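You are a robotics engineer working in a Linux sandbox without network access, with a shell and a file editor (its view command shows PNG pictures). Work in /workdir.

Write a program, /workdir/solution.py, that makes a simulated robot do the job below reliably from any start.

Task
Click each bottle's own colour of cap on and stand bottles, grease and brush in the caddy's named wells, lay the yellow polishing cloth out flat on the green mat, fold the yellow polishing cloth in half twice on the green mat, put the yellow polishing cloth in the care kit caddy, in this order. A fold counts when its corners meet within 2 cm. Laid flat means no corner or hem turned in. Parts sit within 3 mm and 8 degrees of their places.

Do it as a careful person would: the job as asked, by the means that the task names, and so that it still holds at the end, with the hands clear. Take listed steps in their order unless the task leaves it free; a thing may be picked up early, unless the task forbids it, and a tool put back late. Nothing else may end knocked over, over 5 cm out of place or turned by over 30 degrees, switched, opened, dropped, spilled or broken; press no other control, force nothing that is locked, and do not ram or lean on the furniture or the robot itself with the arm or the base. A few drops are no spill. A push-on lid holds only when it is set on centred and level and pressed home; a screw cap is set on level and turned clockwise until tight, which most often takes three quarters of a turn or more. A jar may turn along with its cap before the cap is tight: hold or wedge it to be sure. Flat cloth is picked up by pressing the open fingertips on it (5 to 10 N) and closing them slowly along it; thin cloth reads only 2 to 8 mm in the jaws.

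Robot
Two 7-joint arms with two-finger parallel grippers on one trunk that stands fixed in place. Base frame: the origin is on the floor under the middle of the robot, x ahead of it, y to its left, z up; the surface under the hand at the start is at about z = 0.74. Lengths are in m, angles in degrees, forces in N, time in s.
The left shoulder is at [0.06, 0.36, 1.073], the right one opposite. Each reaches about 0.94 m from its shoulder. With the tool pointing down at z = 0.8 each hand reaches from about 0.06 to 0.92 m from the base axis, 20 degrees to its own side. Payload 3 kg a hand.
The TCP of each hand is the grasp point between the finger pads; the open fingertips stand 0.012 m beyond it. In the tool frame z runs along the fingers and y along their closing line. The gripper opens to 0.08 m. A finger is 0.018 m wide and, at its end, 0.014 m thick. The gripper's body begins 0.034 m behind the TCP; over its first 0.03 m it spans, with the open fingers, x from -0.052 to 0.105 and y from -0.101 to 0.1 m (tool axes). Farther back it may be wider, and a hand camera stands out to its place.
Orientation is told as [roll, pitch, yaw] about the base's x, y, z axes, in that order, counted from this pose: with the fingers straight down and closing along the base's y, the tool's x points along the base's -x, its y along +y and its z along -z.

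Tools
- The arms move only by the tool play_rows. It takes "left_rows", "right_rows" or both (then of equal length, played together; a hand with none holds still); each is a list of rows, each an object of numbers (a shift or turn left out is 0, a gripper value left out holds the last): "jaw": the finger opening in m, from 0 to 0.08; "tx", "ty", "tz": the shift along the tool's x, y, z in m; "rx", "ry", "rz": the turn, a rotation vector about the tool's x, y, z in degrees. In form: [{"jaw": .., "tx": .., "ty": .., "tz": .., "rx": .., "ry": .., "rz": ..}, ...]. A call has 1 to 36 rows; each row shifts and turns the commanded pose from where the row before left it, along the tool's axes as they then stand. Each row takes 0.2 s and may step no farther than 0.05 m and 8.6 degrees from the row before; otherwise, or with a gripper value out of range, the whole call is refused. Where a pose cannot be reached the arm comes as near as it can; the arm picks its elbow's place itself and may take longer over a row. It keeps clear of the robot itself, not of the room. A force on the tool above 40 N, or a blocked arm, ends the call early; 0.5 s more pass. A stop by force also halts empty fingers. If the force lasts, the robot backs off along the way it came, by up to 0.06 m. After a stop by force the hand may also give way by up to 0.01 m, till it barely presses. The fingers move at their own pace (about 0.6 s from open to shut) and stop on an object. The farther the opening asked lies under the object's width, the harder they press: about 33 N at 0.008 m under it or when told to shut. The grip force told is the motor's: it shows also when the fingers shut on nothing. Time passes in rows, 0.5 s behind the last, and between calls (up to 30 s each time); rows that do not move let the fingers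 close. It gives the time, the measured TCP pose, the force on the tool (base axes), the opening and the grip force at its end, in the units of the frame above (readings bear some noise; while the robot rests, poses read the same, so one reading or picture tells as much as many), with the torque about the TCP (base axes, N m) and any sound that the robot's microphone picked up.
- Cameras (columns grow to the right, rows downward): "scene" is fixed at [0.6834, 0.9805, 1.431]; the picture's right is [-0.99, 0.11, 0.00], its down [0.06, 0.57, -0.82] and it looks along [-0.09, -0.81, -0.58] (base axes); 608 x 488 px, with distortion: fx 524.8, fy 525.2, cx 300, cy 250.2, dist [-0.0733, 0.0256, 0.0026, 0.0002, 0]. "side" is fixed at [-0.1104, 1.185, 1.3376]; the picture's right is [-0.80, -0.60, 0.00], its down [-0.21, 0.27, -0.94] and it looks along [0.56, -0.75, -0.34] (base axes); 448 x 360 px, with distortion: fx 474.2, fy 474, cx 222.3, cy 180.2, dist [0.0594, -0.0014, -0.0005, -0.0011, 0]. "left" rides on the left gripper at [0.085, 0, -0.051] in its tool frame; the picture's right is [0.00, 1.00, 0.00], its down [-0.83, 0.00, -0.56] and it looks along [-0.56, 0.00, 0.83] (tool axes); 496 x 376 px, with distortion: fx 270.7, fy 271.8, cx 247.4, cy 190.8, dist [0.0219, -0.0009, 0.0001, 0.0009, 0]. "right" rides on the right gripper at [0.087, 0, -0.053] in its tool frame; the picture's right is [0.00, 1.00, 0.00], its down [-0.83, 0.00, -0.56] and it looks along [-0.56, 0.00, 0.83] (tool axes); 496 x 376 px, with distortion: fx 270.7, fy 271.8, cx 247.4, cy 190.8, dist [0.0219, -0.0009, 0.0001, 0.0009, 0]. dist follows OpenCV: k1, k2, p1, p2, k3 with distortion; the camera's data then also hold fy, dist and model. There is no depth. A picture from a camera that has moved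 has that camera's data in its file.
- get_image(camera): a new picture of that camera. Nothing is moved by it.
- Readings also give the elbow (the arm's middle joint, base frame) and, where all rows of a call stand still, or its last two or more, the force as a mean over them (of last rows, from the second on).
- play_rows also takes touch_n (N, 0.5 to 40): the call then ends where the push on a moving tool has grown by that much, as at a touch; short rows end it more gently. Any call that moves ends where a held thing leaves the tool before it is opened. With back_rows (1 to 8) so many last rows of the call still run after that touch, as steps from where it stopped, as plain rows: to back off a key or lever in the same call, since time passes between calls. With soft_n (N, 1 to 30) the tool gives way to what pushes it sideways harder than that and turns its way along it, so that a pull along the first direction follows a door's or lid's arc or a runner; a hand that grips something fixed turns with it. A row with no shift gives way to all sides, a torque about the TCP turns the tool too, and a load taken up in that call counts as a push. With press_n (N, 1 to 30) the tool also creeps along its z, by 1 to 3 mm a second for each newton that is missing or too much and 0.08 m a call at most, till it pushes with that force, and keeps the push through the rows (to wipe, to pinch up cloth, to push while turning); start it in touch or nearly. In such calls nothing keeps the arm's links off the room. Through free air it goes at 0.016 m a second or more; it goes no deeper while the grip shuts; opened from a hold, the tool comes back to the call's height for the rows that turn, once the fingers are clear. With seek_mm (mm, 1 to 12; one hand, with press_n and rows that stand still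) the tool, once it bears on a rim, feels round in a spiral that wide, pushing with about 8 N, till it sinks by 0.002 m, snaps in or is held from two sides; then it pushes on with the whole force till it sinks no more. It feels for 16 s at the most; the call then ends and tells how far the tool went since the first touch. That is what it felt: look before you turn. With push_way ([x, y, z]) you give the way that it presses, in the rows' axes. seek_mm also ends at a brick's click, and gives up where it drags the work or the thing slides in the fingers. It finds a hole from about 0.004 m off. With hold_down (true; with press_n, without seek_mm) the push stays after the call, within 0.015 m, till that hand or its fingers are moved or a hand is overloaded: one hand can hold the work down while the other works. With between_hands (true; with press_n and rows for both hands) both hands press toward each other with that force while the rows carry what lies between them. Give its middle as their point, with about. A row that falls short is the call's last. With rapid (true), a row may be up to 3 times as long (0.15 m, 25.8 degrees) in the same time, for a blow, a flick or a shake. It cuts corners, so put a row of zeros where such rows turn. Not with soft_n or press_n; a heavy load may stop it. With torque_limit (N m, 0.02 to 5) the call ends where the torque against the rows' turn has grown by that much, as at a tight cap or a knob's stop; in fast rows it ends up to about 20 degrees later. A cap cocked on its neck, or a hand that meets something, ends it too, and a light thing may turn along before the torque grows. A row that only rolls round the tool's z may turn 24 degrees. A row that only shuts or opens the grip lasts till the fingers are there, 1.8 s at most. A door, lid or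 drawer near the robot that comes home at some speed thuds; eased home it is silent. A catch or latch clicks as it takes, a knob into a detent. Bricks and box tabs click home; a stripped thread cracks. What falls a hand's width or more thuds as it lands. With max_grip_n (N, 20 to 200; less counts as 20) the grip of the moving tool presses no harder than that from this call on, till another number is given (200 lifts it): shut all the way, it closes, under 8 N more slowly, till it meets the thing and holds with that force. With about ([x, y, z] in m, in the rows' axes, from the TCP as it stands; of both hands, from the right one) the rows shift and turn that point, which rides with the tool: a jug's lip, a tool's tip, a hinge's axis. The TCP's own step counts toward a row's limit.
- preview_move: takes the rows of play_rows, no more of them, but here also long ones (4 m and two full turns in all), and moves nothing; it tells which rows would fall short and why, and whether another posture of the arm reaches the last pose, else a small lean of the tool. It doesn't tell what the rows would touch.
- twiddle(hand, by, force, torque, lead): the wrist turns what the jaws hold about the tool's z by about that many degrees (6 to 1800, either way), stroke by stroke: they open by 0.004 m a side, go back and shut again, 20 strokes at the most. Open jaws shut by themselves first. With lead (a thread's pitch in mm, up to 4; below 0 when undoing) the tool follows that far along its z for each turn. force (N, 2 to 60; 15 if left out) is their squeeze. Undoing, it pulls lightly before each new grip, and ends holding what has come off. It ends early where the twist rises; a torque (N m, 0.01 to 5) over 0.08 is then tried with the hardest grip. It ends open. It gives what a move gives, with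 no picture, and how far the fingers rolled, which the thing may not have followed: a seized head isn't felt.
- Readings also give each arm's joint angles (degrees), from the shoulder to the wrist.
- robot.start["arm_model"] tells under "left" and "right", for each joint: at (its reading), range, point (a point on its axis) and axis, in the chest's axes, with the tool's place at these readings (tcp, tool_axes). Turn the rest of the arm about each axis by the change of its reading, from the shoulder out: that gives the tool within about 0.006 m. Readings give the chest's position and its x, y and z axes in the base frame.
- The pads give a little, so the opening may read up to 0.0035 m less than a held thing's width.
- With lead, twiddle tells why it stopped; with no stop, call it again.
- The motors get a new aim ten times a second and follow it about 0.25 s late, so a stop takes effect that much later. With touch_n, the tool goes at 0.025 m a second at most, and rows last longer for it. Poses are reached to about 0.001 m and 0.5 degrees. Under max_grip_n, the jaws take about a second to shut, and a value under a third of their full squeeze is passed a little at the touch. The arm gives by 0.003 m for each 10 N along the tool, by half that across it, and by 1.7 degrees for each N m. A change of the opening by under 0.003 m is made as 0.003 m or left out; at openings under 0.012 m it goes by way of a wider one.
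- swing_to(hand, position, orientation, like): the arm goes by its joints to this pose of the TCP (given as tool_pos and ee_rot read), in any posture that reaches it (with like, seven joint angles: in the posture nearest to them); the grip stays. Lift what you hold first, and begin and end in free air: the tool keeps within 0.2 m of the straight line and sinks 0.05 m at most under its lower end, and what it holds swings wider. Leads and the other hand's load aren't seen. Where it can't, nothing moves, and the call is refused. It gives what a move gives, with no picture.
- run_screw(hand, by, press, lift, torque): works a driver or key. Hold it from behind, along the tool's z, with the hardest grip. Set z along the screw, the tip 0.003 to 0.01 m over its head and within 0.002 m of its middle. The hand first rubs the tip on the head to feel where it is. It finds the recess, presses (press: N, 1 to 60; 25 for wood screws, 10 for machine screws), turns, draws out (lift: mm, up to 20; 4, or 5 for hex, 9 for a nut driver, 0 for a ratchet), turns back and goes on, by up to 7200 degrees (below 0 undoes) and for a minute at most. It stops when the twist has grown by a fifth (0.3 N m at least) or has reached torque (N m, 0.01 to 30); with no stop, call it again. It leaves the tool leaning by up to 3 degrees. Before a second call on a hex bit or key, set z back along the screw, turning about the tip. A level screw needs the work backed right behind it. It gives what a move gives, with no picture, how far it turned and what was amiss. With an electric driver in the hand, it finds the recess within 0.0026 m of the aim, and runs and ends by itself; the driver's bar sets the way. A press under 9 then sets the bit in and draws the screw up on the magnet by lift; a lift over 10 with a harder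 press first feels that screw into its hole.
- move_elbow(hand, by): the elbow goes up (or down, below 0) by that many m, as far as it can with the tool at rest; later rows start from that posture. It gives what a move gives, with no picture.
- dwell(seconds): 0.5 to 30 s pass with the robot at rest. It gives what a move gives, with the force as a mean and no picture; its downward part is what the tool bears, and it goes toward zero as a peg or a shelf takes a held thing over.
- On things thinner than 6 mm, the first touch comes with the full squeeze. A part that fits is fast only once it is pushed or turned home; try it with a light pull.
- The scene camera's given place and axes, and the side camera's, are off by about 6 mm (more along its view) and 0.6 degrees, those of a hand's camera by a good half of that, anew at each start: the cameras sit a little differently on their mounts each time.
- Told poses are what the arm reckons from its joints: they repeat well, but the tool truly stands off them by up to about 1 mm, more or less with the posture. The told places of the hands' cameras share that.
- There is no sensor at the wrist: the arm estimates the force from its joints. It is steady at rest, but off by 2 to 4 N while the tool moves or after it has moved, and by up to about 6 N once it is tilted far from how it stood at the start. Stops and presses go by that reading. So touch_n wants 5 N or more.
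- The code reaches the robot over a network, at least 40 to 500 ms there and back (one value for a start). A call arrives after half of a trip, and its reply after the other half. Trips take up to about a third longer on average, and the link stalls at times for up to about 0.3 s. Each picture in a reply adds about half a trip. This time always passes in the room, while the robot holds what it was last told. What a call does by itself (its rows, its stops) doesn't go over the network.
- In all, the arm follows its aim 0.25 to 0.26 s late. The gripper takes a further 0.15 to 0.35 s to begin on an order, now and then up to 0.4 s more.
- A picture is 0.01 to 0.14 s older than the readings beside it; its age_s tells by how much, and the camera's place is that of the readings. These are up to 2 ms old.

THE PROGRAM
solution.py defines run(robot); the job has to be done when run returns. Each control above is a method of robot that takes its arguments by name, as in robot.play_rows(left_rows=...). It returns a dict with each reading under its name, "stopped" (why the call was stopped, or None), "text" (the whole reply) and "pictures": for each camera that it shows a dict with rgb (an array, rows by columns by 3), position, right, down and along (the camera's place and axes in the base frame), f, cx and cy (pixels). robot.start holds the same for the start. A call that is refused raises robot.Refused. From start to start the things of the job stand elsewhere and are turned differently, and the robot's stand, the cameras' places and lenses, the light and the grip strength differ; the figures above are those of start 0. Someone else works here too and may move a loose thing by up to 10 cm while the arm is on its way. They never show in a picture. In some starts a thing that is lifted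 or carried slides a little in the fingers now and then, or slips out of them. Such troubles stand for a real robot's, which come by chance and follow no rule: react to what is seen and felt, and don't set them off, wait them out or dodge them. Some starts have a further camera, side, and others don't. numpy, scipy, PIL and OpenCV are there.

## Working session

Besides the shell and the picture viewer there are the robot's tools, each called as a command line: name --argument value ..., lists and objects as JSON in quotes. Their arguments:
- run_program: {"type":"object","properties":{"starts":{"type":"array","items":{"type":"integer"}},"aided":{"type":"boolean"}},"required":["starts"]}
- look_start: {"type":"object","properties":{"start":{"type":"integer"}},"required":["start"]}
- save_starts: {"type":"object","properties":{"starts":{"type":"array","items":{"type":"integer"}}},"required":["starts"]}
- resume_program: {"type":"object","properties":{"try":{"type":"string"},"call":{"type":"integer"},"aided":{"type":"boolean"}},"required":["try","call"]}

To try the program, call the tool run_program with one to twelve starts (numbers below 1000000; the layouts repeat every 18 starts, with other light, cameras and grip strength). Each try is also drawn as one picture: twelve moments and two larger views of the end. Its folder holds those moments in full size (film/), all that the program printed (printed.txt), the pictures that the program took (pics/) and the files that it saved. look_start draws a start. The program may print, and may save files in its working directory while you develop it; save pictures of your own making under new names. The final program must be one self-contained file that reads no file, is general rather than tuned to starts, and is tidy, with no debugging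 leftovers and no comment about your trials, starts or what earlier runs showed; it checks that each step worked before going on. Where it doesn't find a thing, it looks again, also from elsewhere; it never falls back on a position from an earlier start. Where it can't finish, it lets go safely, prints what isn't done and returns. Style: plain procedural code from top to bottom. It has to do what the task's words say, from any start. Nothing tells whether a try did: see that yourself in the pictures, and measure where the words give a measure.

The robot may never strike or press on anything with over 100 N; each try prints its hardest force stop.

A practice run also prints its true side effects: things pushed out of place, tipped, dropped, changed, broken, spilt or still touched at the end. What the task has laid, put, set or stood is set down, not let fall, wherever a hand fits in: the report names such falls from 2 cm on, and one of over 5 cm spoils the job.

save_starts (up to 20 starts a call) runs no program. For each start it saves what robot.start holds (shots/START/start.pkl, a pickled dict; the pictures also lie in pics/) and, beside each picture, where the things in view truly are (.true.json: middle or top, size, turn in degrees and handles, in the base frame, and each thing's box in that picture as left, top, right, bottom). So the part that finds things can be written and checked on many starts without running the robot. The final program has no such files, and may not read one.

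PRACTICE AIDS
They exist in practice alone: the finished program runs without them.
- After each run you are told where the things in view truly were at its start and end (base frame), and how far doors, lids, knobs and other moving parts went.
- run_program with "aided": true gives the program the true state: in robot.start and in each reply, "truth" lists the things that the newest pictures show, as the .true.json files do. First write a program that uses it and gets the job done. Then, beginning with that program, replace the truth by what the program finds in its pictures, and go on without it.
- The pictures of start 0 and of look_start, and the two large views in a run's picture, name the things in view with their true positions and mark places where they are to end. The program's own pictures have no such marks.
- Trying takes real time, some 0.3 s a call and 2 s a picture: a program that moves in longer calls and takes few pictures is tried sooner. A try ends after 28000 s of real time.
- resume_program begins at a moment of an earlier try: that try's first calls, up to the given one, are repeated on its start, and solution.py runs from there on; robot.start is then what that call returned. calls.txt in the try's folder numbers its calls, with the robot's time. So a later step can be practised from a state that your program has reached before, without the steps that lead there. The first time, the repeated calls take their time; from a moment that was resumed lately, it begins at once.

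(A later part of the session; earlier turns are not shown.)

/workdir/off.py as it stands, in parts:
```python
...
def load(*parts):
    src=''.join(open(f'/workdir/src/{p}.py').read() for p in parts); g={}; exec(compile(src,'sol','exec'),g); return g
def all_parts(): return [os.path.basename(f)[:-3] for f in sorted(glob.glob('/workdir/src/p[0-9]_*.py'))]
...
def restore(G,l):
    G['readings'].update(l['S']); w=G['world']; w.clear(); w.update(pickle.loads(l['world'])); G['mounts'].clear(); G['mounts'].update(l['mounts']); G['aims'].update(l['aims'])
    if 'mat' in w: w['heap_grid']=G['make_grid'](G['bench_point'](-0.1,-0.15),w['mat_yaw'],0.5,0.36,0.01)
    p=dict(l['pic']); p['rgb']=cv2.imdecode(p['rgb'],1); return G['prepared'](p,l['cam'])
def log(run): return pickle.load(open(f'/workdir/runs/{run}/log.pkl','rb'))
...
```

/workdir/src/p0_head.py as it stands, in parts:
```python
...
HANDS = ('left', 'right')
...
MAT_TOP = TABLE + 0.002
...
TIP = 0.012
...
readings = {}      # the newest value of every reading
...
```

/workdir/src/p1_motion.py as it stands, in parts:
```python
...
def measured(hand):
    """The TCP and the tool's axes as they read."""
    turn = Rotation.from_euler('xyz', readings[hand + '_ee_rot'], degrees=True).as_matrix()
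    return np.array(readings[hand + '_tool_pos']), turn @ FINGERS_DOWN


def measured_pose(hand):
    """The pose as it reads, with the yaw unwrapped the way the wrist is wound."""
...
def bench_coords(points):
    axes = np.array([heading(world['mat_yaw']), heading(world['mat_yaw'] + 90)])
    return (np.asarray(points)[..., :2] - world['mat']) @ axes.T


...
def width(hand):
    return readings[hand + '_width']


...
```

View /workdir/v/a.png

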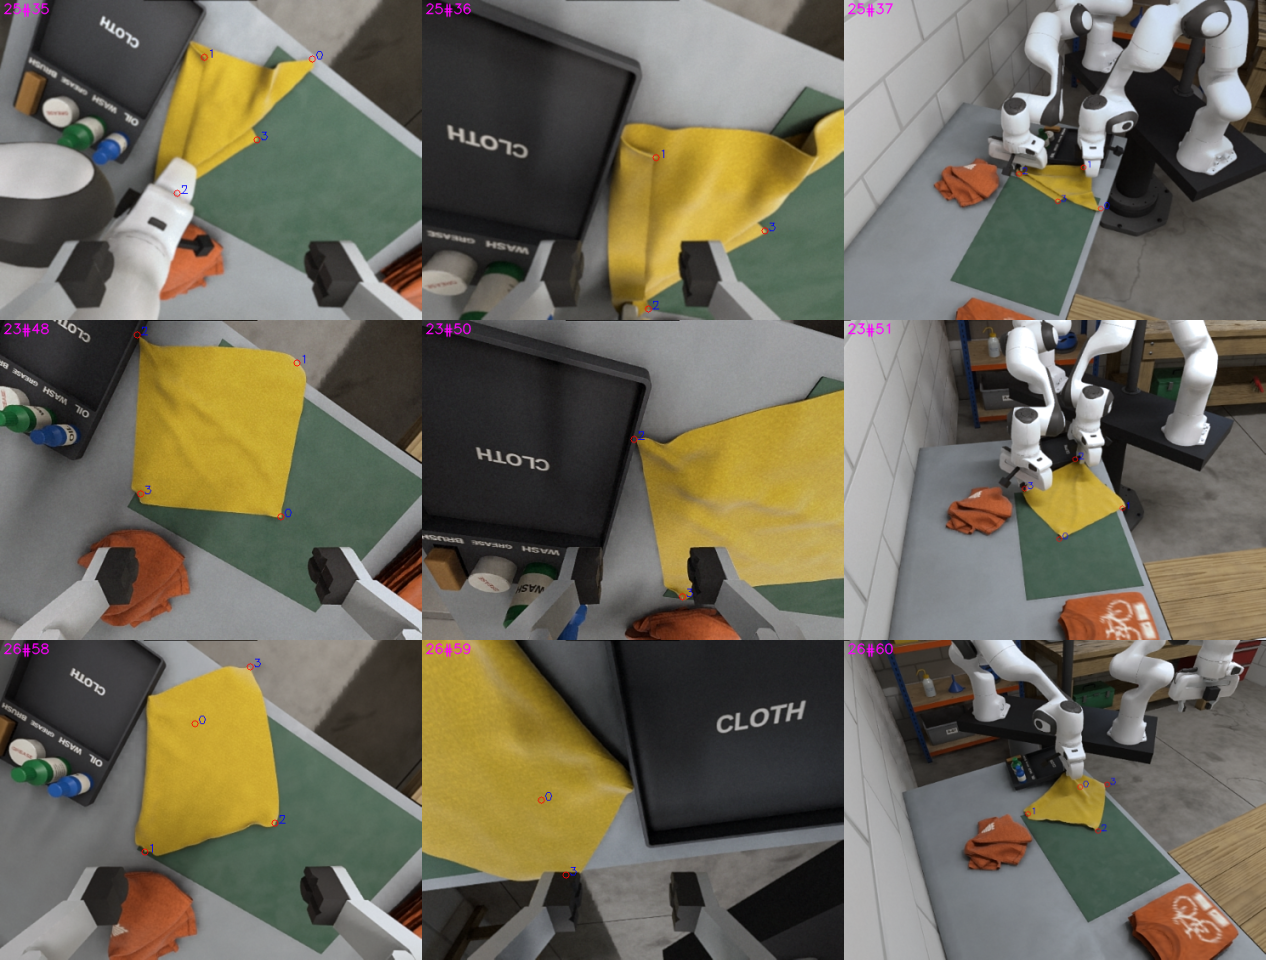

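```bash
cd /workdir && python3 t35.py 054_start19:43:66,054_start20:42:63,054_start22:42:67,054_start24:38:63 6 250
```

```text
(no output)
```

View /workdir/v/a.png

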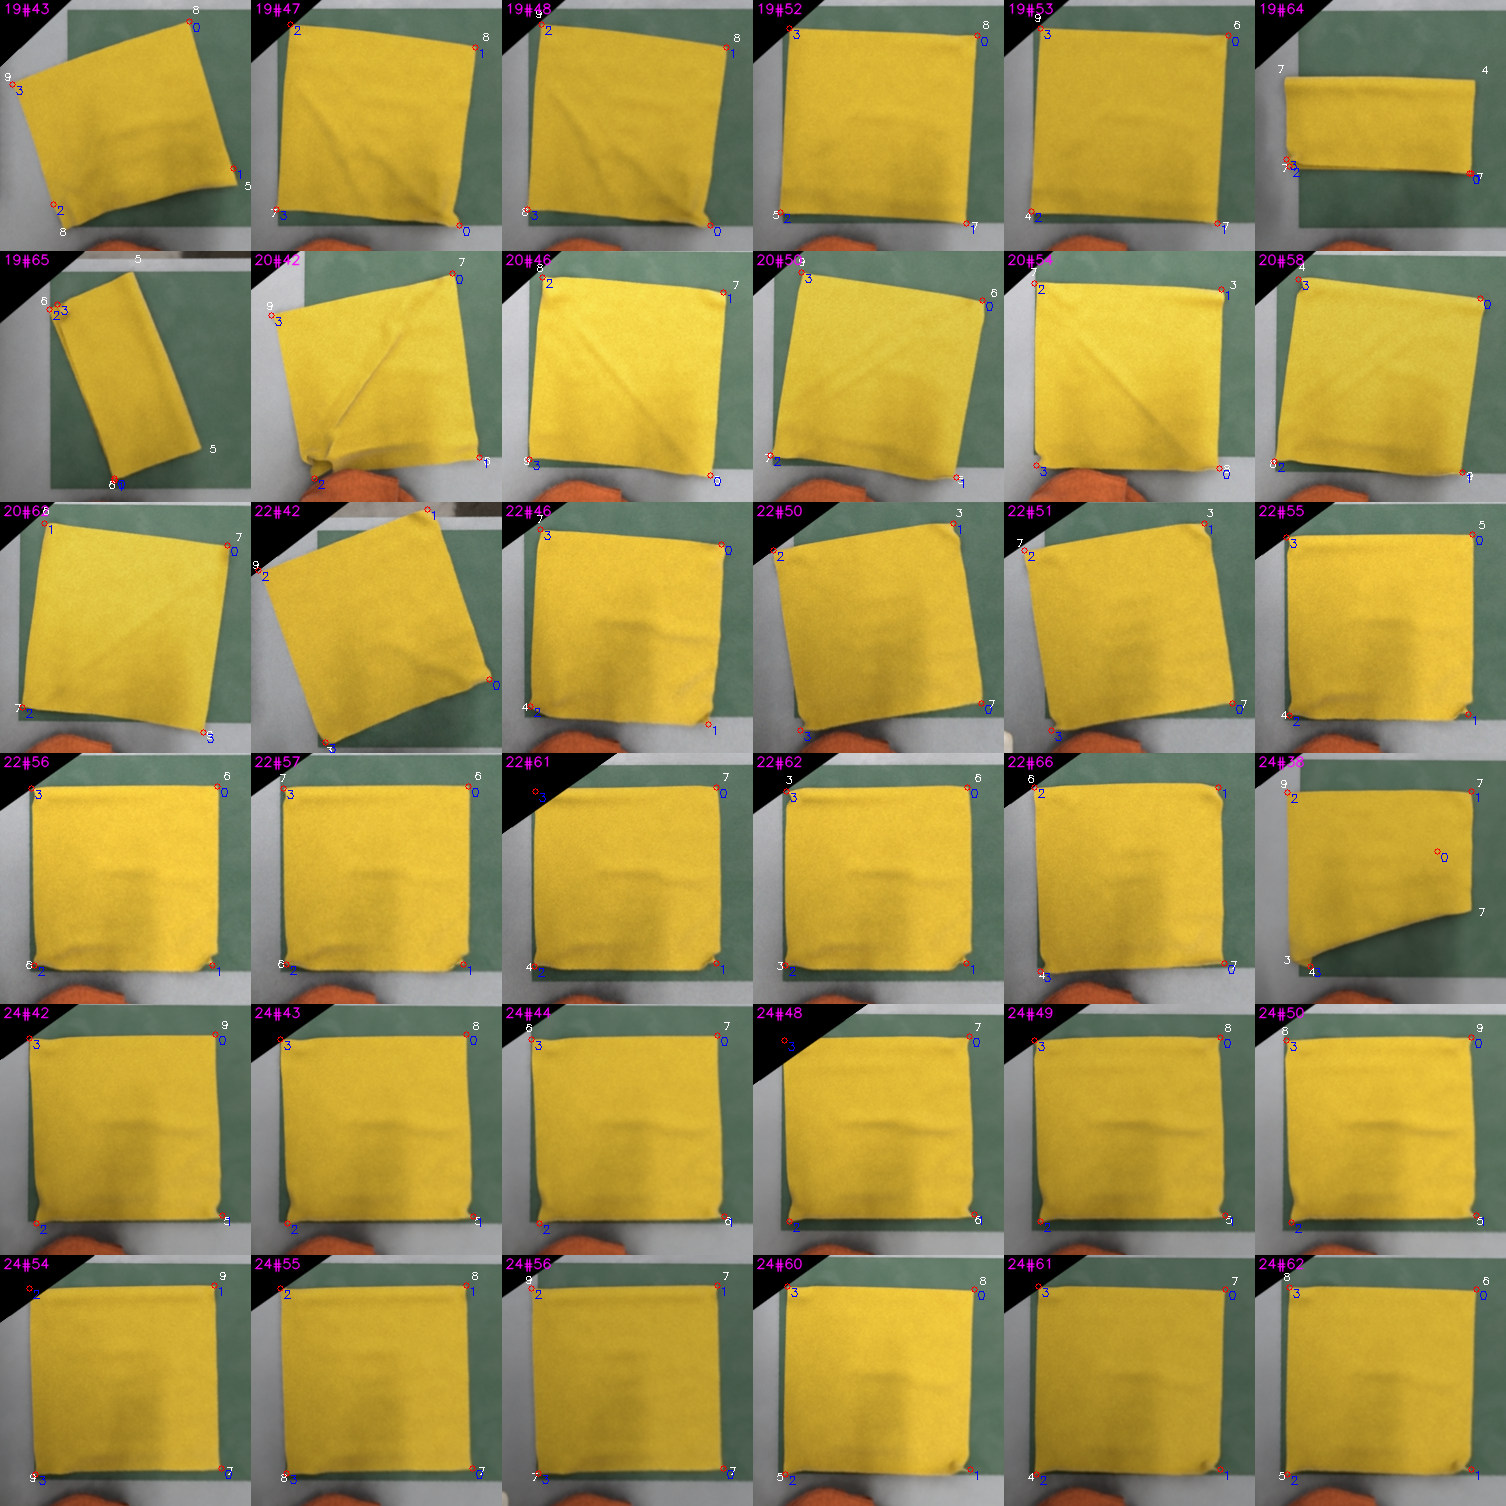

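```bash
cd /workdir && cat > t40.py <<'E'
from off import *
import sys
G=load(*all_parts()); globals().update(G)
for run in sys.argv[1:]:
    L=log(run); restore(G,L[-1]); C=pickle.load(open(f'runs/{run}/calls.pkl','rb'))
    for i,c in enumerate(C):
        if 'pinch' in c['by'] and 'press_n' in c['a'] and 'left_rows' in c['a'] and 'right_rows' in c['a']:
            out=[]
            for h in HANDS:
                readings.update(C[i-1]['S']); p0=measured_pose(h); f0=np.array(readings[h+'_force'])
                readings.update(c['S']); p=measured_pose(h); ax=measured(h)[1]; f=np.array(readings[h+'_force'])
                lean=np.linalg.norm(p[4:]); tip=p[2]-TIP*np.cos(np.radians(lean))-0.009*np.sin(np.radians(lean))-MAT_TOP
                inner=np.sign(ax[:2,1]@(pickle.loads(L[c['n']-1]['world'])['cloth']-p[:2]))
                out.append('%s(%5.2f,%5.2f) l%2.0f tip%4.1f roll%4.1f f%4.1f>%4.1f w%.1f%s'%(h[0],*bench_coords(p),lean,1000*tip,np.degrees(ax[2,1])*inner,f0[2],f[2],1000*width(h),'*' if width(h)<0.001 else ' '))
            print(run[9:],'%3.0f %.1f'%(c['S']['t'],c['S']['t']-C[i-1]['S']['t']),*out)
E
python3 t40.py 054_start19 054_start21 054_start22 054_start24 054_start25 054_start27 054_start28
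```

```text
19 346 4.3 l(-0.05, 0.14) l 0 tip 1.6 roll 0.3 f-0.3> 8.4 w1.9  r(-0.29, 0.05) l 1 tip-0.5 roll 0.2 f-0.7> 8.6 w1.9 
19 405 4.5 l( 0.06, 0.10) l 1 tip 1.7 roll 0.5 f 0.5>10.5 w1.5  r(-0.19, 0.13) l18 tip 1.3 roll-0.2 f 0.7> 9.3 w1.9 
19 461 4.5 l( 0.06, 0.11) l 6 tip 1.6 roll 0.3 f 0.2> 7.7 w1.9  r(-0.20, 0.12) l18 tip 1.4 roll 0.0 f 0.6> 7.4 w1.9 
19 533 4.9 l(-0.10, 0.13) l18 tip 1.9 roll 0.5 f 1.2> 9.4 w2.2  r(-0.20, 0.09) l19 tip 2.1 roll 0.3 f 0.1> 9.9 w2.6 
19 721 4.3 l(-0.08, 0.07) l 0 tip 3.5 roll 0.0 f 1.1> 9.9 w2.6  r(-0.18,-0.14) l13 tip 2.2 roll-0.2 f 0.9> 8.6 w3.3 
19 776 4.5 l(-0.05, 0.09) l 1 tip 1.7 roll 0.4 f 0.9> 7.4 w2.6  r(-0.28,-0.00) l 1 tip 3.3 roll-0.0 f-0.5> 6.2 w1.5 
21 378 4.8 l( 0.02, 0.10) l12 tip 1.4 roll 0.1 f-0.2> 7.6 w2.3  r(-0.24, 0.08) l 0 tip 0.8 roll 0.0 f-0.3> 8.6 w2.3 
21 434 4.7 l( 0.05, 0.12) l 6 tip 1.6 roll 0.5 f-0.8> 9.7 w0.0* r(-0.20, 0.10) l12 tip 2.1 roll 0.1 f-0.4> 7.7 w1.8 
21 477 4.9 l( 0.05,-0.13) l 0 tip 1.5 roll-0.1 f 0.3> 7.3 w1.8  r(-0.20,-0.13) l 0 tip 2.1 roll 0.2 f 0.3> 7.4 w1.8 
21 537 7.2 l( 0.06, 0.12) l 6 tip 1.4 roll 0.0 f-0.7> 6.5 w2.3  r(-0.19, 0.12) l12 tip 2.4 roll-0.4 f-0.3> 8.8 w0.0*
21 581 4.9 l( 0.05,-0.13) l 0 tip 1.6 roll-0.3 f 0.3> 8.8 w2.1  r(-0.20,-0.12) l 6 tip 2.1 roll 0.0 f-0.1> 7.7 w1.8 
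21 635 4.9 l( 0.04,-0.15) l 6 tip 1.4 roll-0.3 f-0.1> 9.5 w2.3  r(-0.21,-0.13) l 6 tip 2.2 roll-0.1 f 0.4> 8.3 w1.8 
21 691 4.3 l( 0.05, 0.12) l 6 tip 1.5 roll 0.3 f 0.5> 7.7 w2.5  r(-0.20, 0.11) l 6 tip 1.9 roll 0.2 f 1.2> 8.5 w2.8 
21 749 7.2 l( 0.04, 0.10) l 6 tip 1.4 roll 0.0 f 0.8> 7.9 w0.0* r(-0.22, 0.09) l 6 tip 1.3 roll-0.3 f 0.9> 7.4 w1.8 
22 410 5.0 l(-0.06, 0.19) l 0 tip 0.7 roll 0.1 f-0.5> 7.4 w2.2  r(-0.30, 0.10) l 0 tip-0.2 roll 0.1 f-0.1> 7.7 w1.9 
22 460 5.2 l( 0.07, 0.09) l 6 tip 0.2 roll 0.2 f-0.2> 6.8 w1.9  r(-0.19, 0.11) l12 tip 1.7 roll-0.1 f-1.1> 7.8 w1.9 
22 512 4.5 l( 0.01, 0.12) l 1 tip 0.3 roll 0.5 f-0.4> 7.7 w2.7  r(-0.24, 0.09) l 0 tip 0.2 roll-0.0 f 1.6> 8.5 w2.2 
22 572 7.4 l( 0.05, 0.11) l 6 tip 0.3 roll 0.1 f-0.4> 7.8 w0.0* r(-0.20, 0.11) l 7 tip 1.6 roll 0.1 f 0.4> 8.4 w2.2 
22 620 5.0 l( 0.04, 0.12) l 0 tip 0.5 roll 0.1 f-1.3> 7.2 w2.4  r(-0.20, 0.12) l12 tip 1.8 roll-0.2 f-1.4> 7.4 w2.2 
22 668 4.8 l(-0.22, 0.10) l 1 tip 0.8 roll 0.2 f-1.6> 8.7 w1.9  r(-0.20,-0.15) l12 tip 1.3 roll 0.6 f-0.9> 7.1 w9.5 
22 727 7.3 l(-0.23, 0.12) l 0 tip 1.0 roll 0.1 f-0.8> 7.9 w0.0* r(-0.22,-0.13) l 6 tip 1.6 roll 0.2 f-0.4> 7.7 w3.0 
22 769 4.7 l(-0.25, 0.11) l 0 tip-1.0 roll-0.1 f-0.5> 7.8 w0.0* r(-0.22,-0.13) l 0 tip 1.7 roll 0.3 f-1.5> 7.8 w2.7 
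24 333 3.1 l( 0.02, 0.11) l12 tip 1.6 roll 0.1 f 0.6> 9.1 w1.9  r(-0.23, 0.11) l 0 tip 1.1 roll 0.1 f-0.5> 6.8 w2.3 
24 381 3.1 l( 0.05, 0.11) l 0 tip 1.7 roll 0.2 f 0.0> 8.9 w1.5  r(-0.21, 0.11) l 6 tip 1.6 roll-0.1 f-0.2> 7.5 w0.0*
24 426 3.1 l( 0.05, 0.12) l 5 tip 1.7 roll 0.0 f 0.9> 8.7 w1.9  r(-0.20, 0.12) l 6 tip 1.7 roll-0.0 f-0.2> 9.0 w1.9 
24 482 3.1 l( 0.03, 0.12) l12 tip 1.7 roll-0.1 f 0.4> 8.0 w2.3  r(-0.22, 0.12) l 0 tip 1.9 roll-0.1 f-1.4> 8.8 w2.3 
24 536 2.9 l( 0.06, 0.11) l 0 tip 1.7 roll 0.0 f 1.4> 7.9 w1.5  r(-0.20, 0.11) l12 tip 1.7 roll 0.2 f 1.2> 8.6 w1.9 
24 589 2.9 l( 0.05, 0.10) l 0 tip 1.6 roll 0.4 f 0.2> 8.9 w2.7  r(-0.20, 0.12) l12 tip 1.8 roll 0.1 f 0.8> 7.2 w2.3 
24 644 3.1 l( 0.05, 0.11) l 6 tip 1.6 roll 0.4 f-0.2> 8.3 w2.3  r(-0.20, 0.11) l 7 tip 1.8 roll 0.1 f 0.0> 8.4 w1.9 
24 771 2.9 l(-0.06, 0.04) l 1 tip 2.9 roll-0.6 f-0.3> 8.0 w0.0* r(-0.22,-0.16) l 6 tip 1.0 roll 0.1 f-2.0> 8.7 w2.3 
25 303 4.7 l(-0.07, 0.14) l 0 tip 2.1 roll 0.2 f 2.3> 8.1 w0.0* r(-0.30, 0.02) l 6 tip 1.2 roll 0.1 f-0.2> 9.8 w4.6 
25 340 3.9 l(-0.08, 0.14) l 0 tip 2.0 roll 0.1 f 3.2> 6.5 w0.0* r(-0.30, 0.03) l 0 tip-0.3 roll 0.0 f 0.1> 7.9 w1.9 
25 380 4.0 l(-0.09, 0.15) l 0 tip 2.0 roll 0.3 f 2.6> 8.5 w0.0* r(-0.30, 0.03) l 0 tip-0.2 roll 0.3 f-0.8> 8.2 w1.9 
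27 381 7.4 l(-0.02, 0.09) l 0 tip 1.9 roll 0.1 f 0.4> 8.5 w1.5  r(-0.27, 0.02) l 1 tip-0.4 roll 0.4 f 0.9> 8.0 w0.0*
27 430 7.5 l(-0.03, 0.10) l 0 tip 2.0 roll-0.2 f 1.4> 8.2 w1.9  r(-0.27, 0.03) l 0 tip-0.3 roll 0.1 f 1.7> 8.1 w0.0*
27 475 7.4 l(-0.03, 0.11) l 0 tip 1.7 roll 0.0 f-1.1> 6.7 w2.2  r(-0.27, 0.05) l 0 tip-0.3 roll-0.1 f 0.5> 8.5 w0.0*
28 404 7.2 l( 0.08, 0.06) l 6 tip 1.6 roll-0.1 f-0.2> 8.7 w0.0* r(-0.18, 0.12) l19 tip-0.1 roll 0.2 f 0.5> 9.6 w2.3 
28 455 7.3 l( 0.07, 0.07) l 6 tip 1.9 roll 0.1 f 0.5> 6.9 w0.0* r(-0.17, 0.12) l18 tip-0.2 roll-0.1 f-0.3> 8.5 w2.3 
28 503 4.4 l( 0.08, 0.09) l 1 tip 1.7 roll 0.5 f-0.7> 7.6 w1.9  r(-0.17, 0.13) l18 tip-0.1 roll 0.1 f 1.0> 7.4 w2.7 
28 672 4.3 l( 0.04, 0.11) l12 tip 1.7 roll 0.2 f-1.2>10.0 w2.3  r(-0.22, 0.11) l 0 tip-0.2 roll 0.1 f 0.0> 7.8 w2.7 
28 722 7.3 l( 0.05, 0.11) l 6 tip 1.4 roll 0.0 f 0.0> 8.3 w0.0* r(-0.21, 0.12) l 6 tip-0.1 roll-0.1 f 2.2> 7.5 w0.0*
28 769 4.5 l( 0.05, 0.12) l 0 tip 1.9 roll 0.2 f-1.4> 7.1 w2.3  r(-0.20, 0.13) l13 tip-0.2 roll-0.0 f 0.3> 8.2 w1.5 
```

```bash
cd /workdir && python3 t35.py 054_start18:35:44,054_start19:39:44,054_start20:34:43,054_start21:38:43,054_start22:34:43,054_start23:34:45,054_start24:34:39,054_start25:34:39,054_start26:34:59,054_start27:36:41,054_start28:33:44 8 190
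```

```text
(no output)
```

View /workdir/v/a.png

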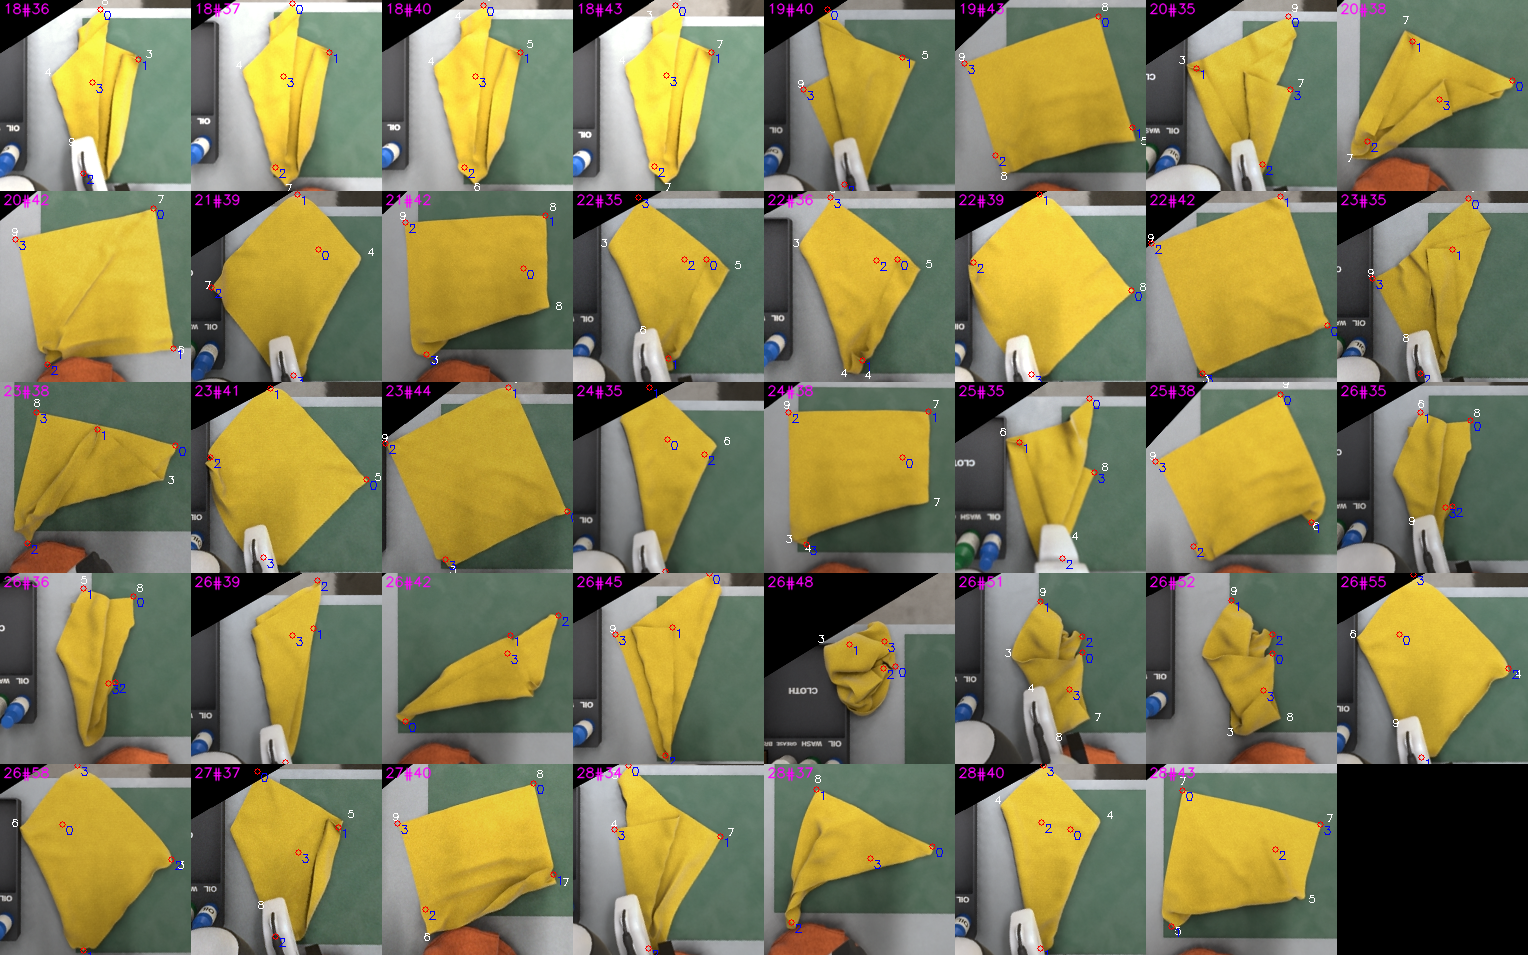

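```bash
cd /workdir && for r in $(ls runs | awk -F_ '$1>=22 && $1<=49'); do echo "== $r $(grep -o "^RESUME *=.*" runs/$r/solution.py | cut -c1-260)"; grep 'C|' runs/$r/out.txt | grep 'gaps' | sed 's/ *C| //' | grep -v '^see' | tail -4 | cut -c1-170; done 2>&1 | head -130
```

```text
== 022_start1 RESUME='exp5()'
== 023_start1 RESUME='exp6()'
== 024_start1 RESUME='exp7()'
== 025_start1 RESUME='exp8()'
== 026_start1 RESUME='exp8()'
== 027_start1 RESUME='exp9()'
== 028_start1 RESUME='fold6(1,0.017,0.05,10)'
== 029_start1 RESUME='fold7(1)'
== 030_start1 RESUME='fold7(1)'
== 031_start1 RESUME='fold7(1,0.016,0.018,0.011,tl=20)'
== 032_start1 RESUME="world['cloth']=bench_point(-0.07,-0.04)[:2]; turn_strip(); fold(2); stow_cloth(); see_cloth(0.3)"
== 033_start1 RESUME="world['cloth']=bench_point(-0.07,0.0)[:2]; fold(1); turn_strip(); fold(2); stow_cloth(); see_cloth(0.3)"
== 034_start1 RESUME="world['cloth']=bench_point(-0.07,0.0)[:2]; fold(1); turn_strip(); fold(2); stow_cloth(); see_cloth(0.3)"
== 035_start1 RESUME='side_look(); crease(); side_look()'
== 036_start1 RESUME='fold(2); see_cloth(0.3)'
== 037_start1 RESUME='fold(2); see_cloth(0.3)'
== 038_start1 RESUME="fold(2); see_cloth(0.3); look('scene')"
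== 039_start1 RESUME="world['spine']=world['mat_yaw']+180; fold(2); see_cloth(0.3)"
== 040_start1 RESUME='land_test()'
== 041_start1 
grep: runs/041_start1/out.txt: No such file or directory
== 041_start4 
grep: runs/041_start4/out.txt: No such file or directory
== 042_start1 
grep: runs/042_start1/out.txt: No such file or directory
== 042_start4 
grep: runs/042_start4/out.txt: No such file or directory
== 042_start7 
grep: runs/042_start7/out.txt: No such file or directory
== 043_start1 RESUME='FOLD_PATH=np.array([(0.18,0.05),(0.15,0.14),(0.06,0.24),(0.16,0.14),(0.13,0.125),(0.08,0.075),(0.04,0.045),(0,0.02)]); globals().update(FOLD_PATH=FOLD_PATH); lay_over(held_sweep(-90,-4),2); see_cloth(0.3)'
folded #3 [[-10, 67, 3], [-14, 55, 2], [-21, 59, 16], [-4, 63, 13]] gaps [12, 19, 12, 16, 17, 18]
== 044_start1 RESUME='stow_cloth(); see_cloth(0.3)'
== 045_start1 RESUME="stroke(heading(world['mat_yaw'])); see_cloth(0.3)"
before [[0, 0, 3], [-4, -11, 2], [-11, -8, 16], [7, -3, 13]] gaps [12, 19, 12, 16, 17, 18]
pressed 0.0071 [[0, 0, 1], [-4, -11, 3], [-11, -8, 16], [7, -3, 13]] gaps [12, 20, 14, 15, 17, 19]
dragged [[0, 0, 1], [-3, -12, 3], [-11, -9, 13], [7, -3, 9]] gaps [13, 19, 11, 13, 15, 20]
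lifted [[0, 0, 4], [-3, -12, 2], [-13, -8, 8], [6, -2, 8]] gaps [13, 16, 8, 12, 15, 21]
== 046_start1 RESUME="world['spines']=[world['mat_yaw']+180,world['spine']]; report('before'); stow_cloth(0,0.0); report('stowed'); see_cloth(0.25)"
before #0 [[0, 0, 3], [-4, -11, 2], [-11, -8, 16], [7, -3, 13]] gaps [12, 19, 12, 16, 17, 18]
stowed #5 [[0, 0, 3], [-6, -39, 7], [-47, 89, 3], [-45, 111, 3]] gaps [40, 101, 119, 134, 155, 22]
== 047_start1 RESUME='stow_test(0,0.0,0.05,0.037)'
stowed #4 [[0, 0, 3], [-109, 49, 3], [-120, 51, 3], [-106, 56, 25]] gaps [119, 131, 122, 12, 23, 26]
== 048_start1 RESUME='stow_test(1,0.0,0.06,0.028,flip=True)'
stowed #4 [[0, 0, 3], [3, 2, 4], [6, -23, 3], [-8, -7, 3]] gaps [3, 24, 10, 25, 13, 21]
== 049_start1 RESUME='drag_test()'
turned #2 [[0, 0, 1], [-3, -12, 4], [-6, -4, 12], [12, 0, 11]] gaps [13, 13, 16, 12, 20, 19]
over #6 [[0, 0, 3], [-1, -13, 5], [3, -6, 5], [15, -4, 15]] gaps [13, 7, 20, 8, 21, 16]
down #7 [[0, 0, 6], [0, -11, 8], [4, -5, 7], [20, -2, 11]] gaps [11, 7, 21, 7, 22, 16]
stowed #8 [[0, 0, 5], [-2, -13, 8], [1, -6, 6], [25, -1, 10]] gaps [13, 6, 25, 8, 30, 25]
```

```bash
cd /workdir; ls; wc -l src/*.py; cat src/p0_head.py
```

```text
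004_start8.npy
build.sh
cl.sh
dry.py
e1.py
e2.py
e3.py
e4.py
e5.py
e6.py
last.sh
lib0.py
mkres.py
mont.py
off.py
pics
runs
shots
solution.py
src
src_bak1
src_bak2
src_bak3
src_bak4
src_bak5
start0
t1.py
t10.py
t11.py
t12.py
t13.py
t14.py
t15.py
t16.py
t17.py
t18.py
t19.py
t2.py
t20.py
t21.py
t22.py
t23.py
t24.py
t25.py
t26.py
t3.py
t30.py
t31.py
t32.py
t33.py
t34.py
t35.py
t36.py
t37.py
t38.py
t4.py
t40.py
t5.py
t6.py
t7.py
t8.py
t9.py
v
vis0.py
   110 src/dev.py
   182 src/exp.py
    42 src/exp2.py
    31 src/exp3.py
    32 src/exp4.py
    86 src/p0_head.py
   324 src/p1_motion.py
   416 src/p2_vision.py
   331 src/p3_parts.py
   476 src/p4_cloth.py
    84 src/p5_run.py
     2 src/state.py
  2116 total
"""Packs a bicycle care kit: caps the bottles, fills the caddy, then spreads, folds and stows the cloth.

A pose is [x, y, z, yaw, lean_x, lean_y]: the TCP, the turn about the fingers, and the level
direction in which the fingers lean, with the lean in degrees as its length.
"""
import itertools

import cv2
import numpy as np
from scipy.optimize import least_squares
from scipy.spatial.transform import Rotation

HANDS = ('left', 'right')
OTHER = {'left': 'right', 'right': 'left'}
TABLE = 0.74
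MAT_TOP = TABLE + 0.002
CLOTH_LEVEL = MAT_TOP + 0.003
TRAVEL_Z, CARRY_Z = TABLE + 0.16, TABLE + 0.22

# The robot: link lengths, and the hand as boxes (x, y and z limits in tool axes).
UPPER_ARM, FOREARM, WRIST_OFFSET, HAND_LENGTH = 0.3266, 0.3928, 0.088, 0.207
REACH = 0.703
TIP = 0.012
FINGERS_DOWN = np.diag([-1.0, 1.0, -1.0])
CAMERA_AT, SIGHT_LINE = np.array([0.086, 0.0, -0.052]), np.array([-0.42, 0.0, 0.907])
HAND_BOXES = np.array([[[-0.035, 0.035], [-0.102, 0.102], [-0.11, -0.034]],
                       [[-0.053, 0.0], [-0.03, 0.03], [-0.11, -0.034]],
                       [[0.0, 0.106], [-0.025, 0.025], [-0.11, -0.036]],
                       [[-0.06, 0.06], [-0.06, 0.06], [-0.28, -0.11]]])

# The things of the job. A label is its u, v and z on the caddy, its length and its breadth.
MAT_SIZE = np.array([0.44, 0.325])
CADDY_SIZE, CADDY_TOP, CADDY_FLOOR = np.array([0.18, 0.268]), TABLE + 0.022, TABLE + 0.004
LABELS = np.array([[0.0697, -0.0529, CADDY_TOP, 0.0238, 0.0106], [0.0251, -0.0529, CADDY_TOP, 0.0374, 0.0093],
                   [-0.0217, -0.0527, CADDY_TOP, 0.0373, 0.0072], [-0.0665, -0.0526, CADDY_TOP, 0.0371, 0.0084],
                   [-0.0006, 0.0452, CADDY_FLOOR, 0.051, 0.011]])
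WELLS = {'brush': (-0.0669, -0.0944), 'grease': (-0.0221, -0.0946), 'wash': (0.0248, -0.0948), 'oil': (0.0678, -0.095)}
TRAY = (0.0, 0.044)
BOTTLES = ('oil', 'wash')
CAP_RADIUS, CAP_HEIGHT = 0.0095, 0.02
CAP_SECTIONS = [(True, [(0.0, CAP_RADIUS), (CAP_HEIGHT, CAP_RADIUS)])]
PARTS = {
    'oil': {'colour': 'blue', 'seat': 0.072, 'sections': [
        (True, [(0.0, 0.0145), (0.027, 0.0145)]), (False, [(0.027, 0.0145), (0.052, 0.0145)]),
        (True, [(0.052, 0.0145), (0.064, 0.0145), (0.072, 0.007)]), (False, [(0.072, 0.006), (0.078, 0.006), (0.088, 0.002)])]},
    'wash': {'colour': 'green', 'seat': 0.082, 'sections': [
        (True, [(0.0, 0.0175), (0.028, 0.0175)]), (False, [(0.028, 0.0175), (0.061, 0.0175)]),
        (True, [(0.061, 0.0175), (0.074, 0.0175), (0.082, 0.007)]), (False, [(0.082, 0.006), (0.088, 0.006), (0.098, 0.002)])]},
    'oil cap': {'colour': 'blue', 'sections': CAP_SECTIONS},
    'wash cap': {'colour': 'green', 'sections': CAP_SECTIONS},
    'brush': {'colour': 'wood', 'sections': [(False, [(0.0, 0.01), (0.02, 0.01)]), (True, [(0.02, 0.01), (0.036, 0.01)])]},
    'grease': {'colour': 'light', 'sections': [(False, [(0.0, 0.02), (0.038, 0.02)]), (True, [(0.038, 0.02)])]}}

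# Places to look at on the bench (u, v), and from how far.
LOOKOUTS = ((-0.3, 0.04, 0.38), (-0.29, -0.26, 0.38), (-0.08, -0.05, 0.38), (-0.45, -0.3, 0.3), (-0.45, 0.02, 0.3),
            (-0.27, -0.15, 0.26), (-0.27, 0.08, 0.26), (-0.27, -0.36, 0.26), (0.05, 0.0, 0.38))
CLOTH_LOOKOUTS = ((-0.42, -0.3), (-0.08, 0.0), (-0.3, 0.0), (0.1, 0.0), (-0.2, -0.3))

# The length of the cloth's side.
SIDE = 0.27
# How so many layers are pinched: the opening, how far in from the corner and then along the closing line,
# the push, and the least that they read in the jaws.
PINCHES = {1: {'jaw': 0.04, 'inset': 0.0105, 'depth': 0.0, 'press': 8, 'least': 0.001},
           2: {'jaw': 0.044, 'inset': 0.0147, 'depth': 0.0, 'press': 9, 'least': 0.001},
           4: {'jaw': 0.06, 'inset': 0.028, 'depth': 0.0, 'press': 10, 'least': 0.002}}
# The ways of the hands, as pairs of how far along and how high. They lay the cloth out about 0: from in front of
# the bench by one hand or by two, or else from over the bench. Then they fold it on to a hem at 0, and stow it about 0.
KITE_PATH = np.array([(-0.22, 0.42), (-0.23, 0.3), (-0.23, 0.12), (-0.16, 0.05), (0.14, 0.028)])
EDGE_PATH = np.array([(-0.22, 0.29), (-0.22, 0.12), (-0.16, 0.05), (0.09, 0.035), (0.12, 0.02)])
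OPEN_PATH = np.array([(-0.2, 0.3), (-0.2, 0.265), (-0.12, 0.24), (-0.04, 0.19), (0.04, 0.11), (0.09, 0.04), (0.11, 0.02)])
FOLD_PATH = np.array([(0.18, 0.05), (0.18, 0.15), (0.13, 0.13), (0.08, 0.075), (0.04, 0.045), (0.0, 0.02)])
LANDING = {1: (0.006, 0.018), 2: (0.011, 0.021)}
CROWD = 0.01
STOW_PATH = ((-0.08, 0.2), (-0.08, 0.15), (0.02, 0.05), (0.035, 0.03))

TRIES, CLOTH_STEPS = 5, 30

robot = None
readings = {}      # the newest value of every reading
aims = {}          # hand -> the pose it was last sent to
mounts = {}        # hand -> correction of its camera's place and turn
world = {}         # what has been found on the bench


class Trouble(Exception):
    """A step did not go as planned; the caller looks again and retries."""
```

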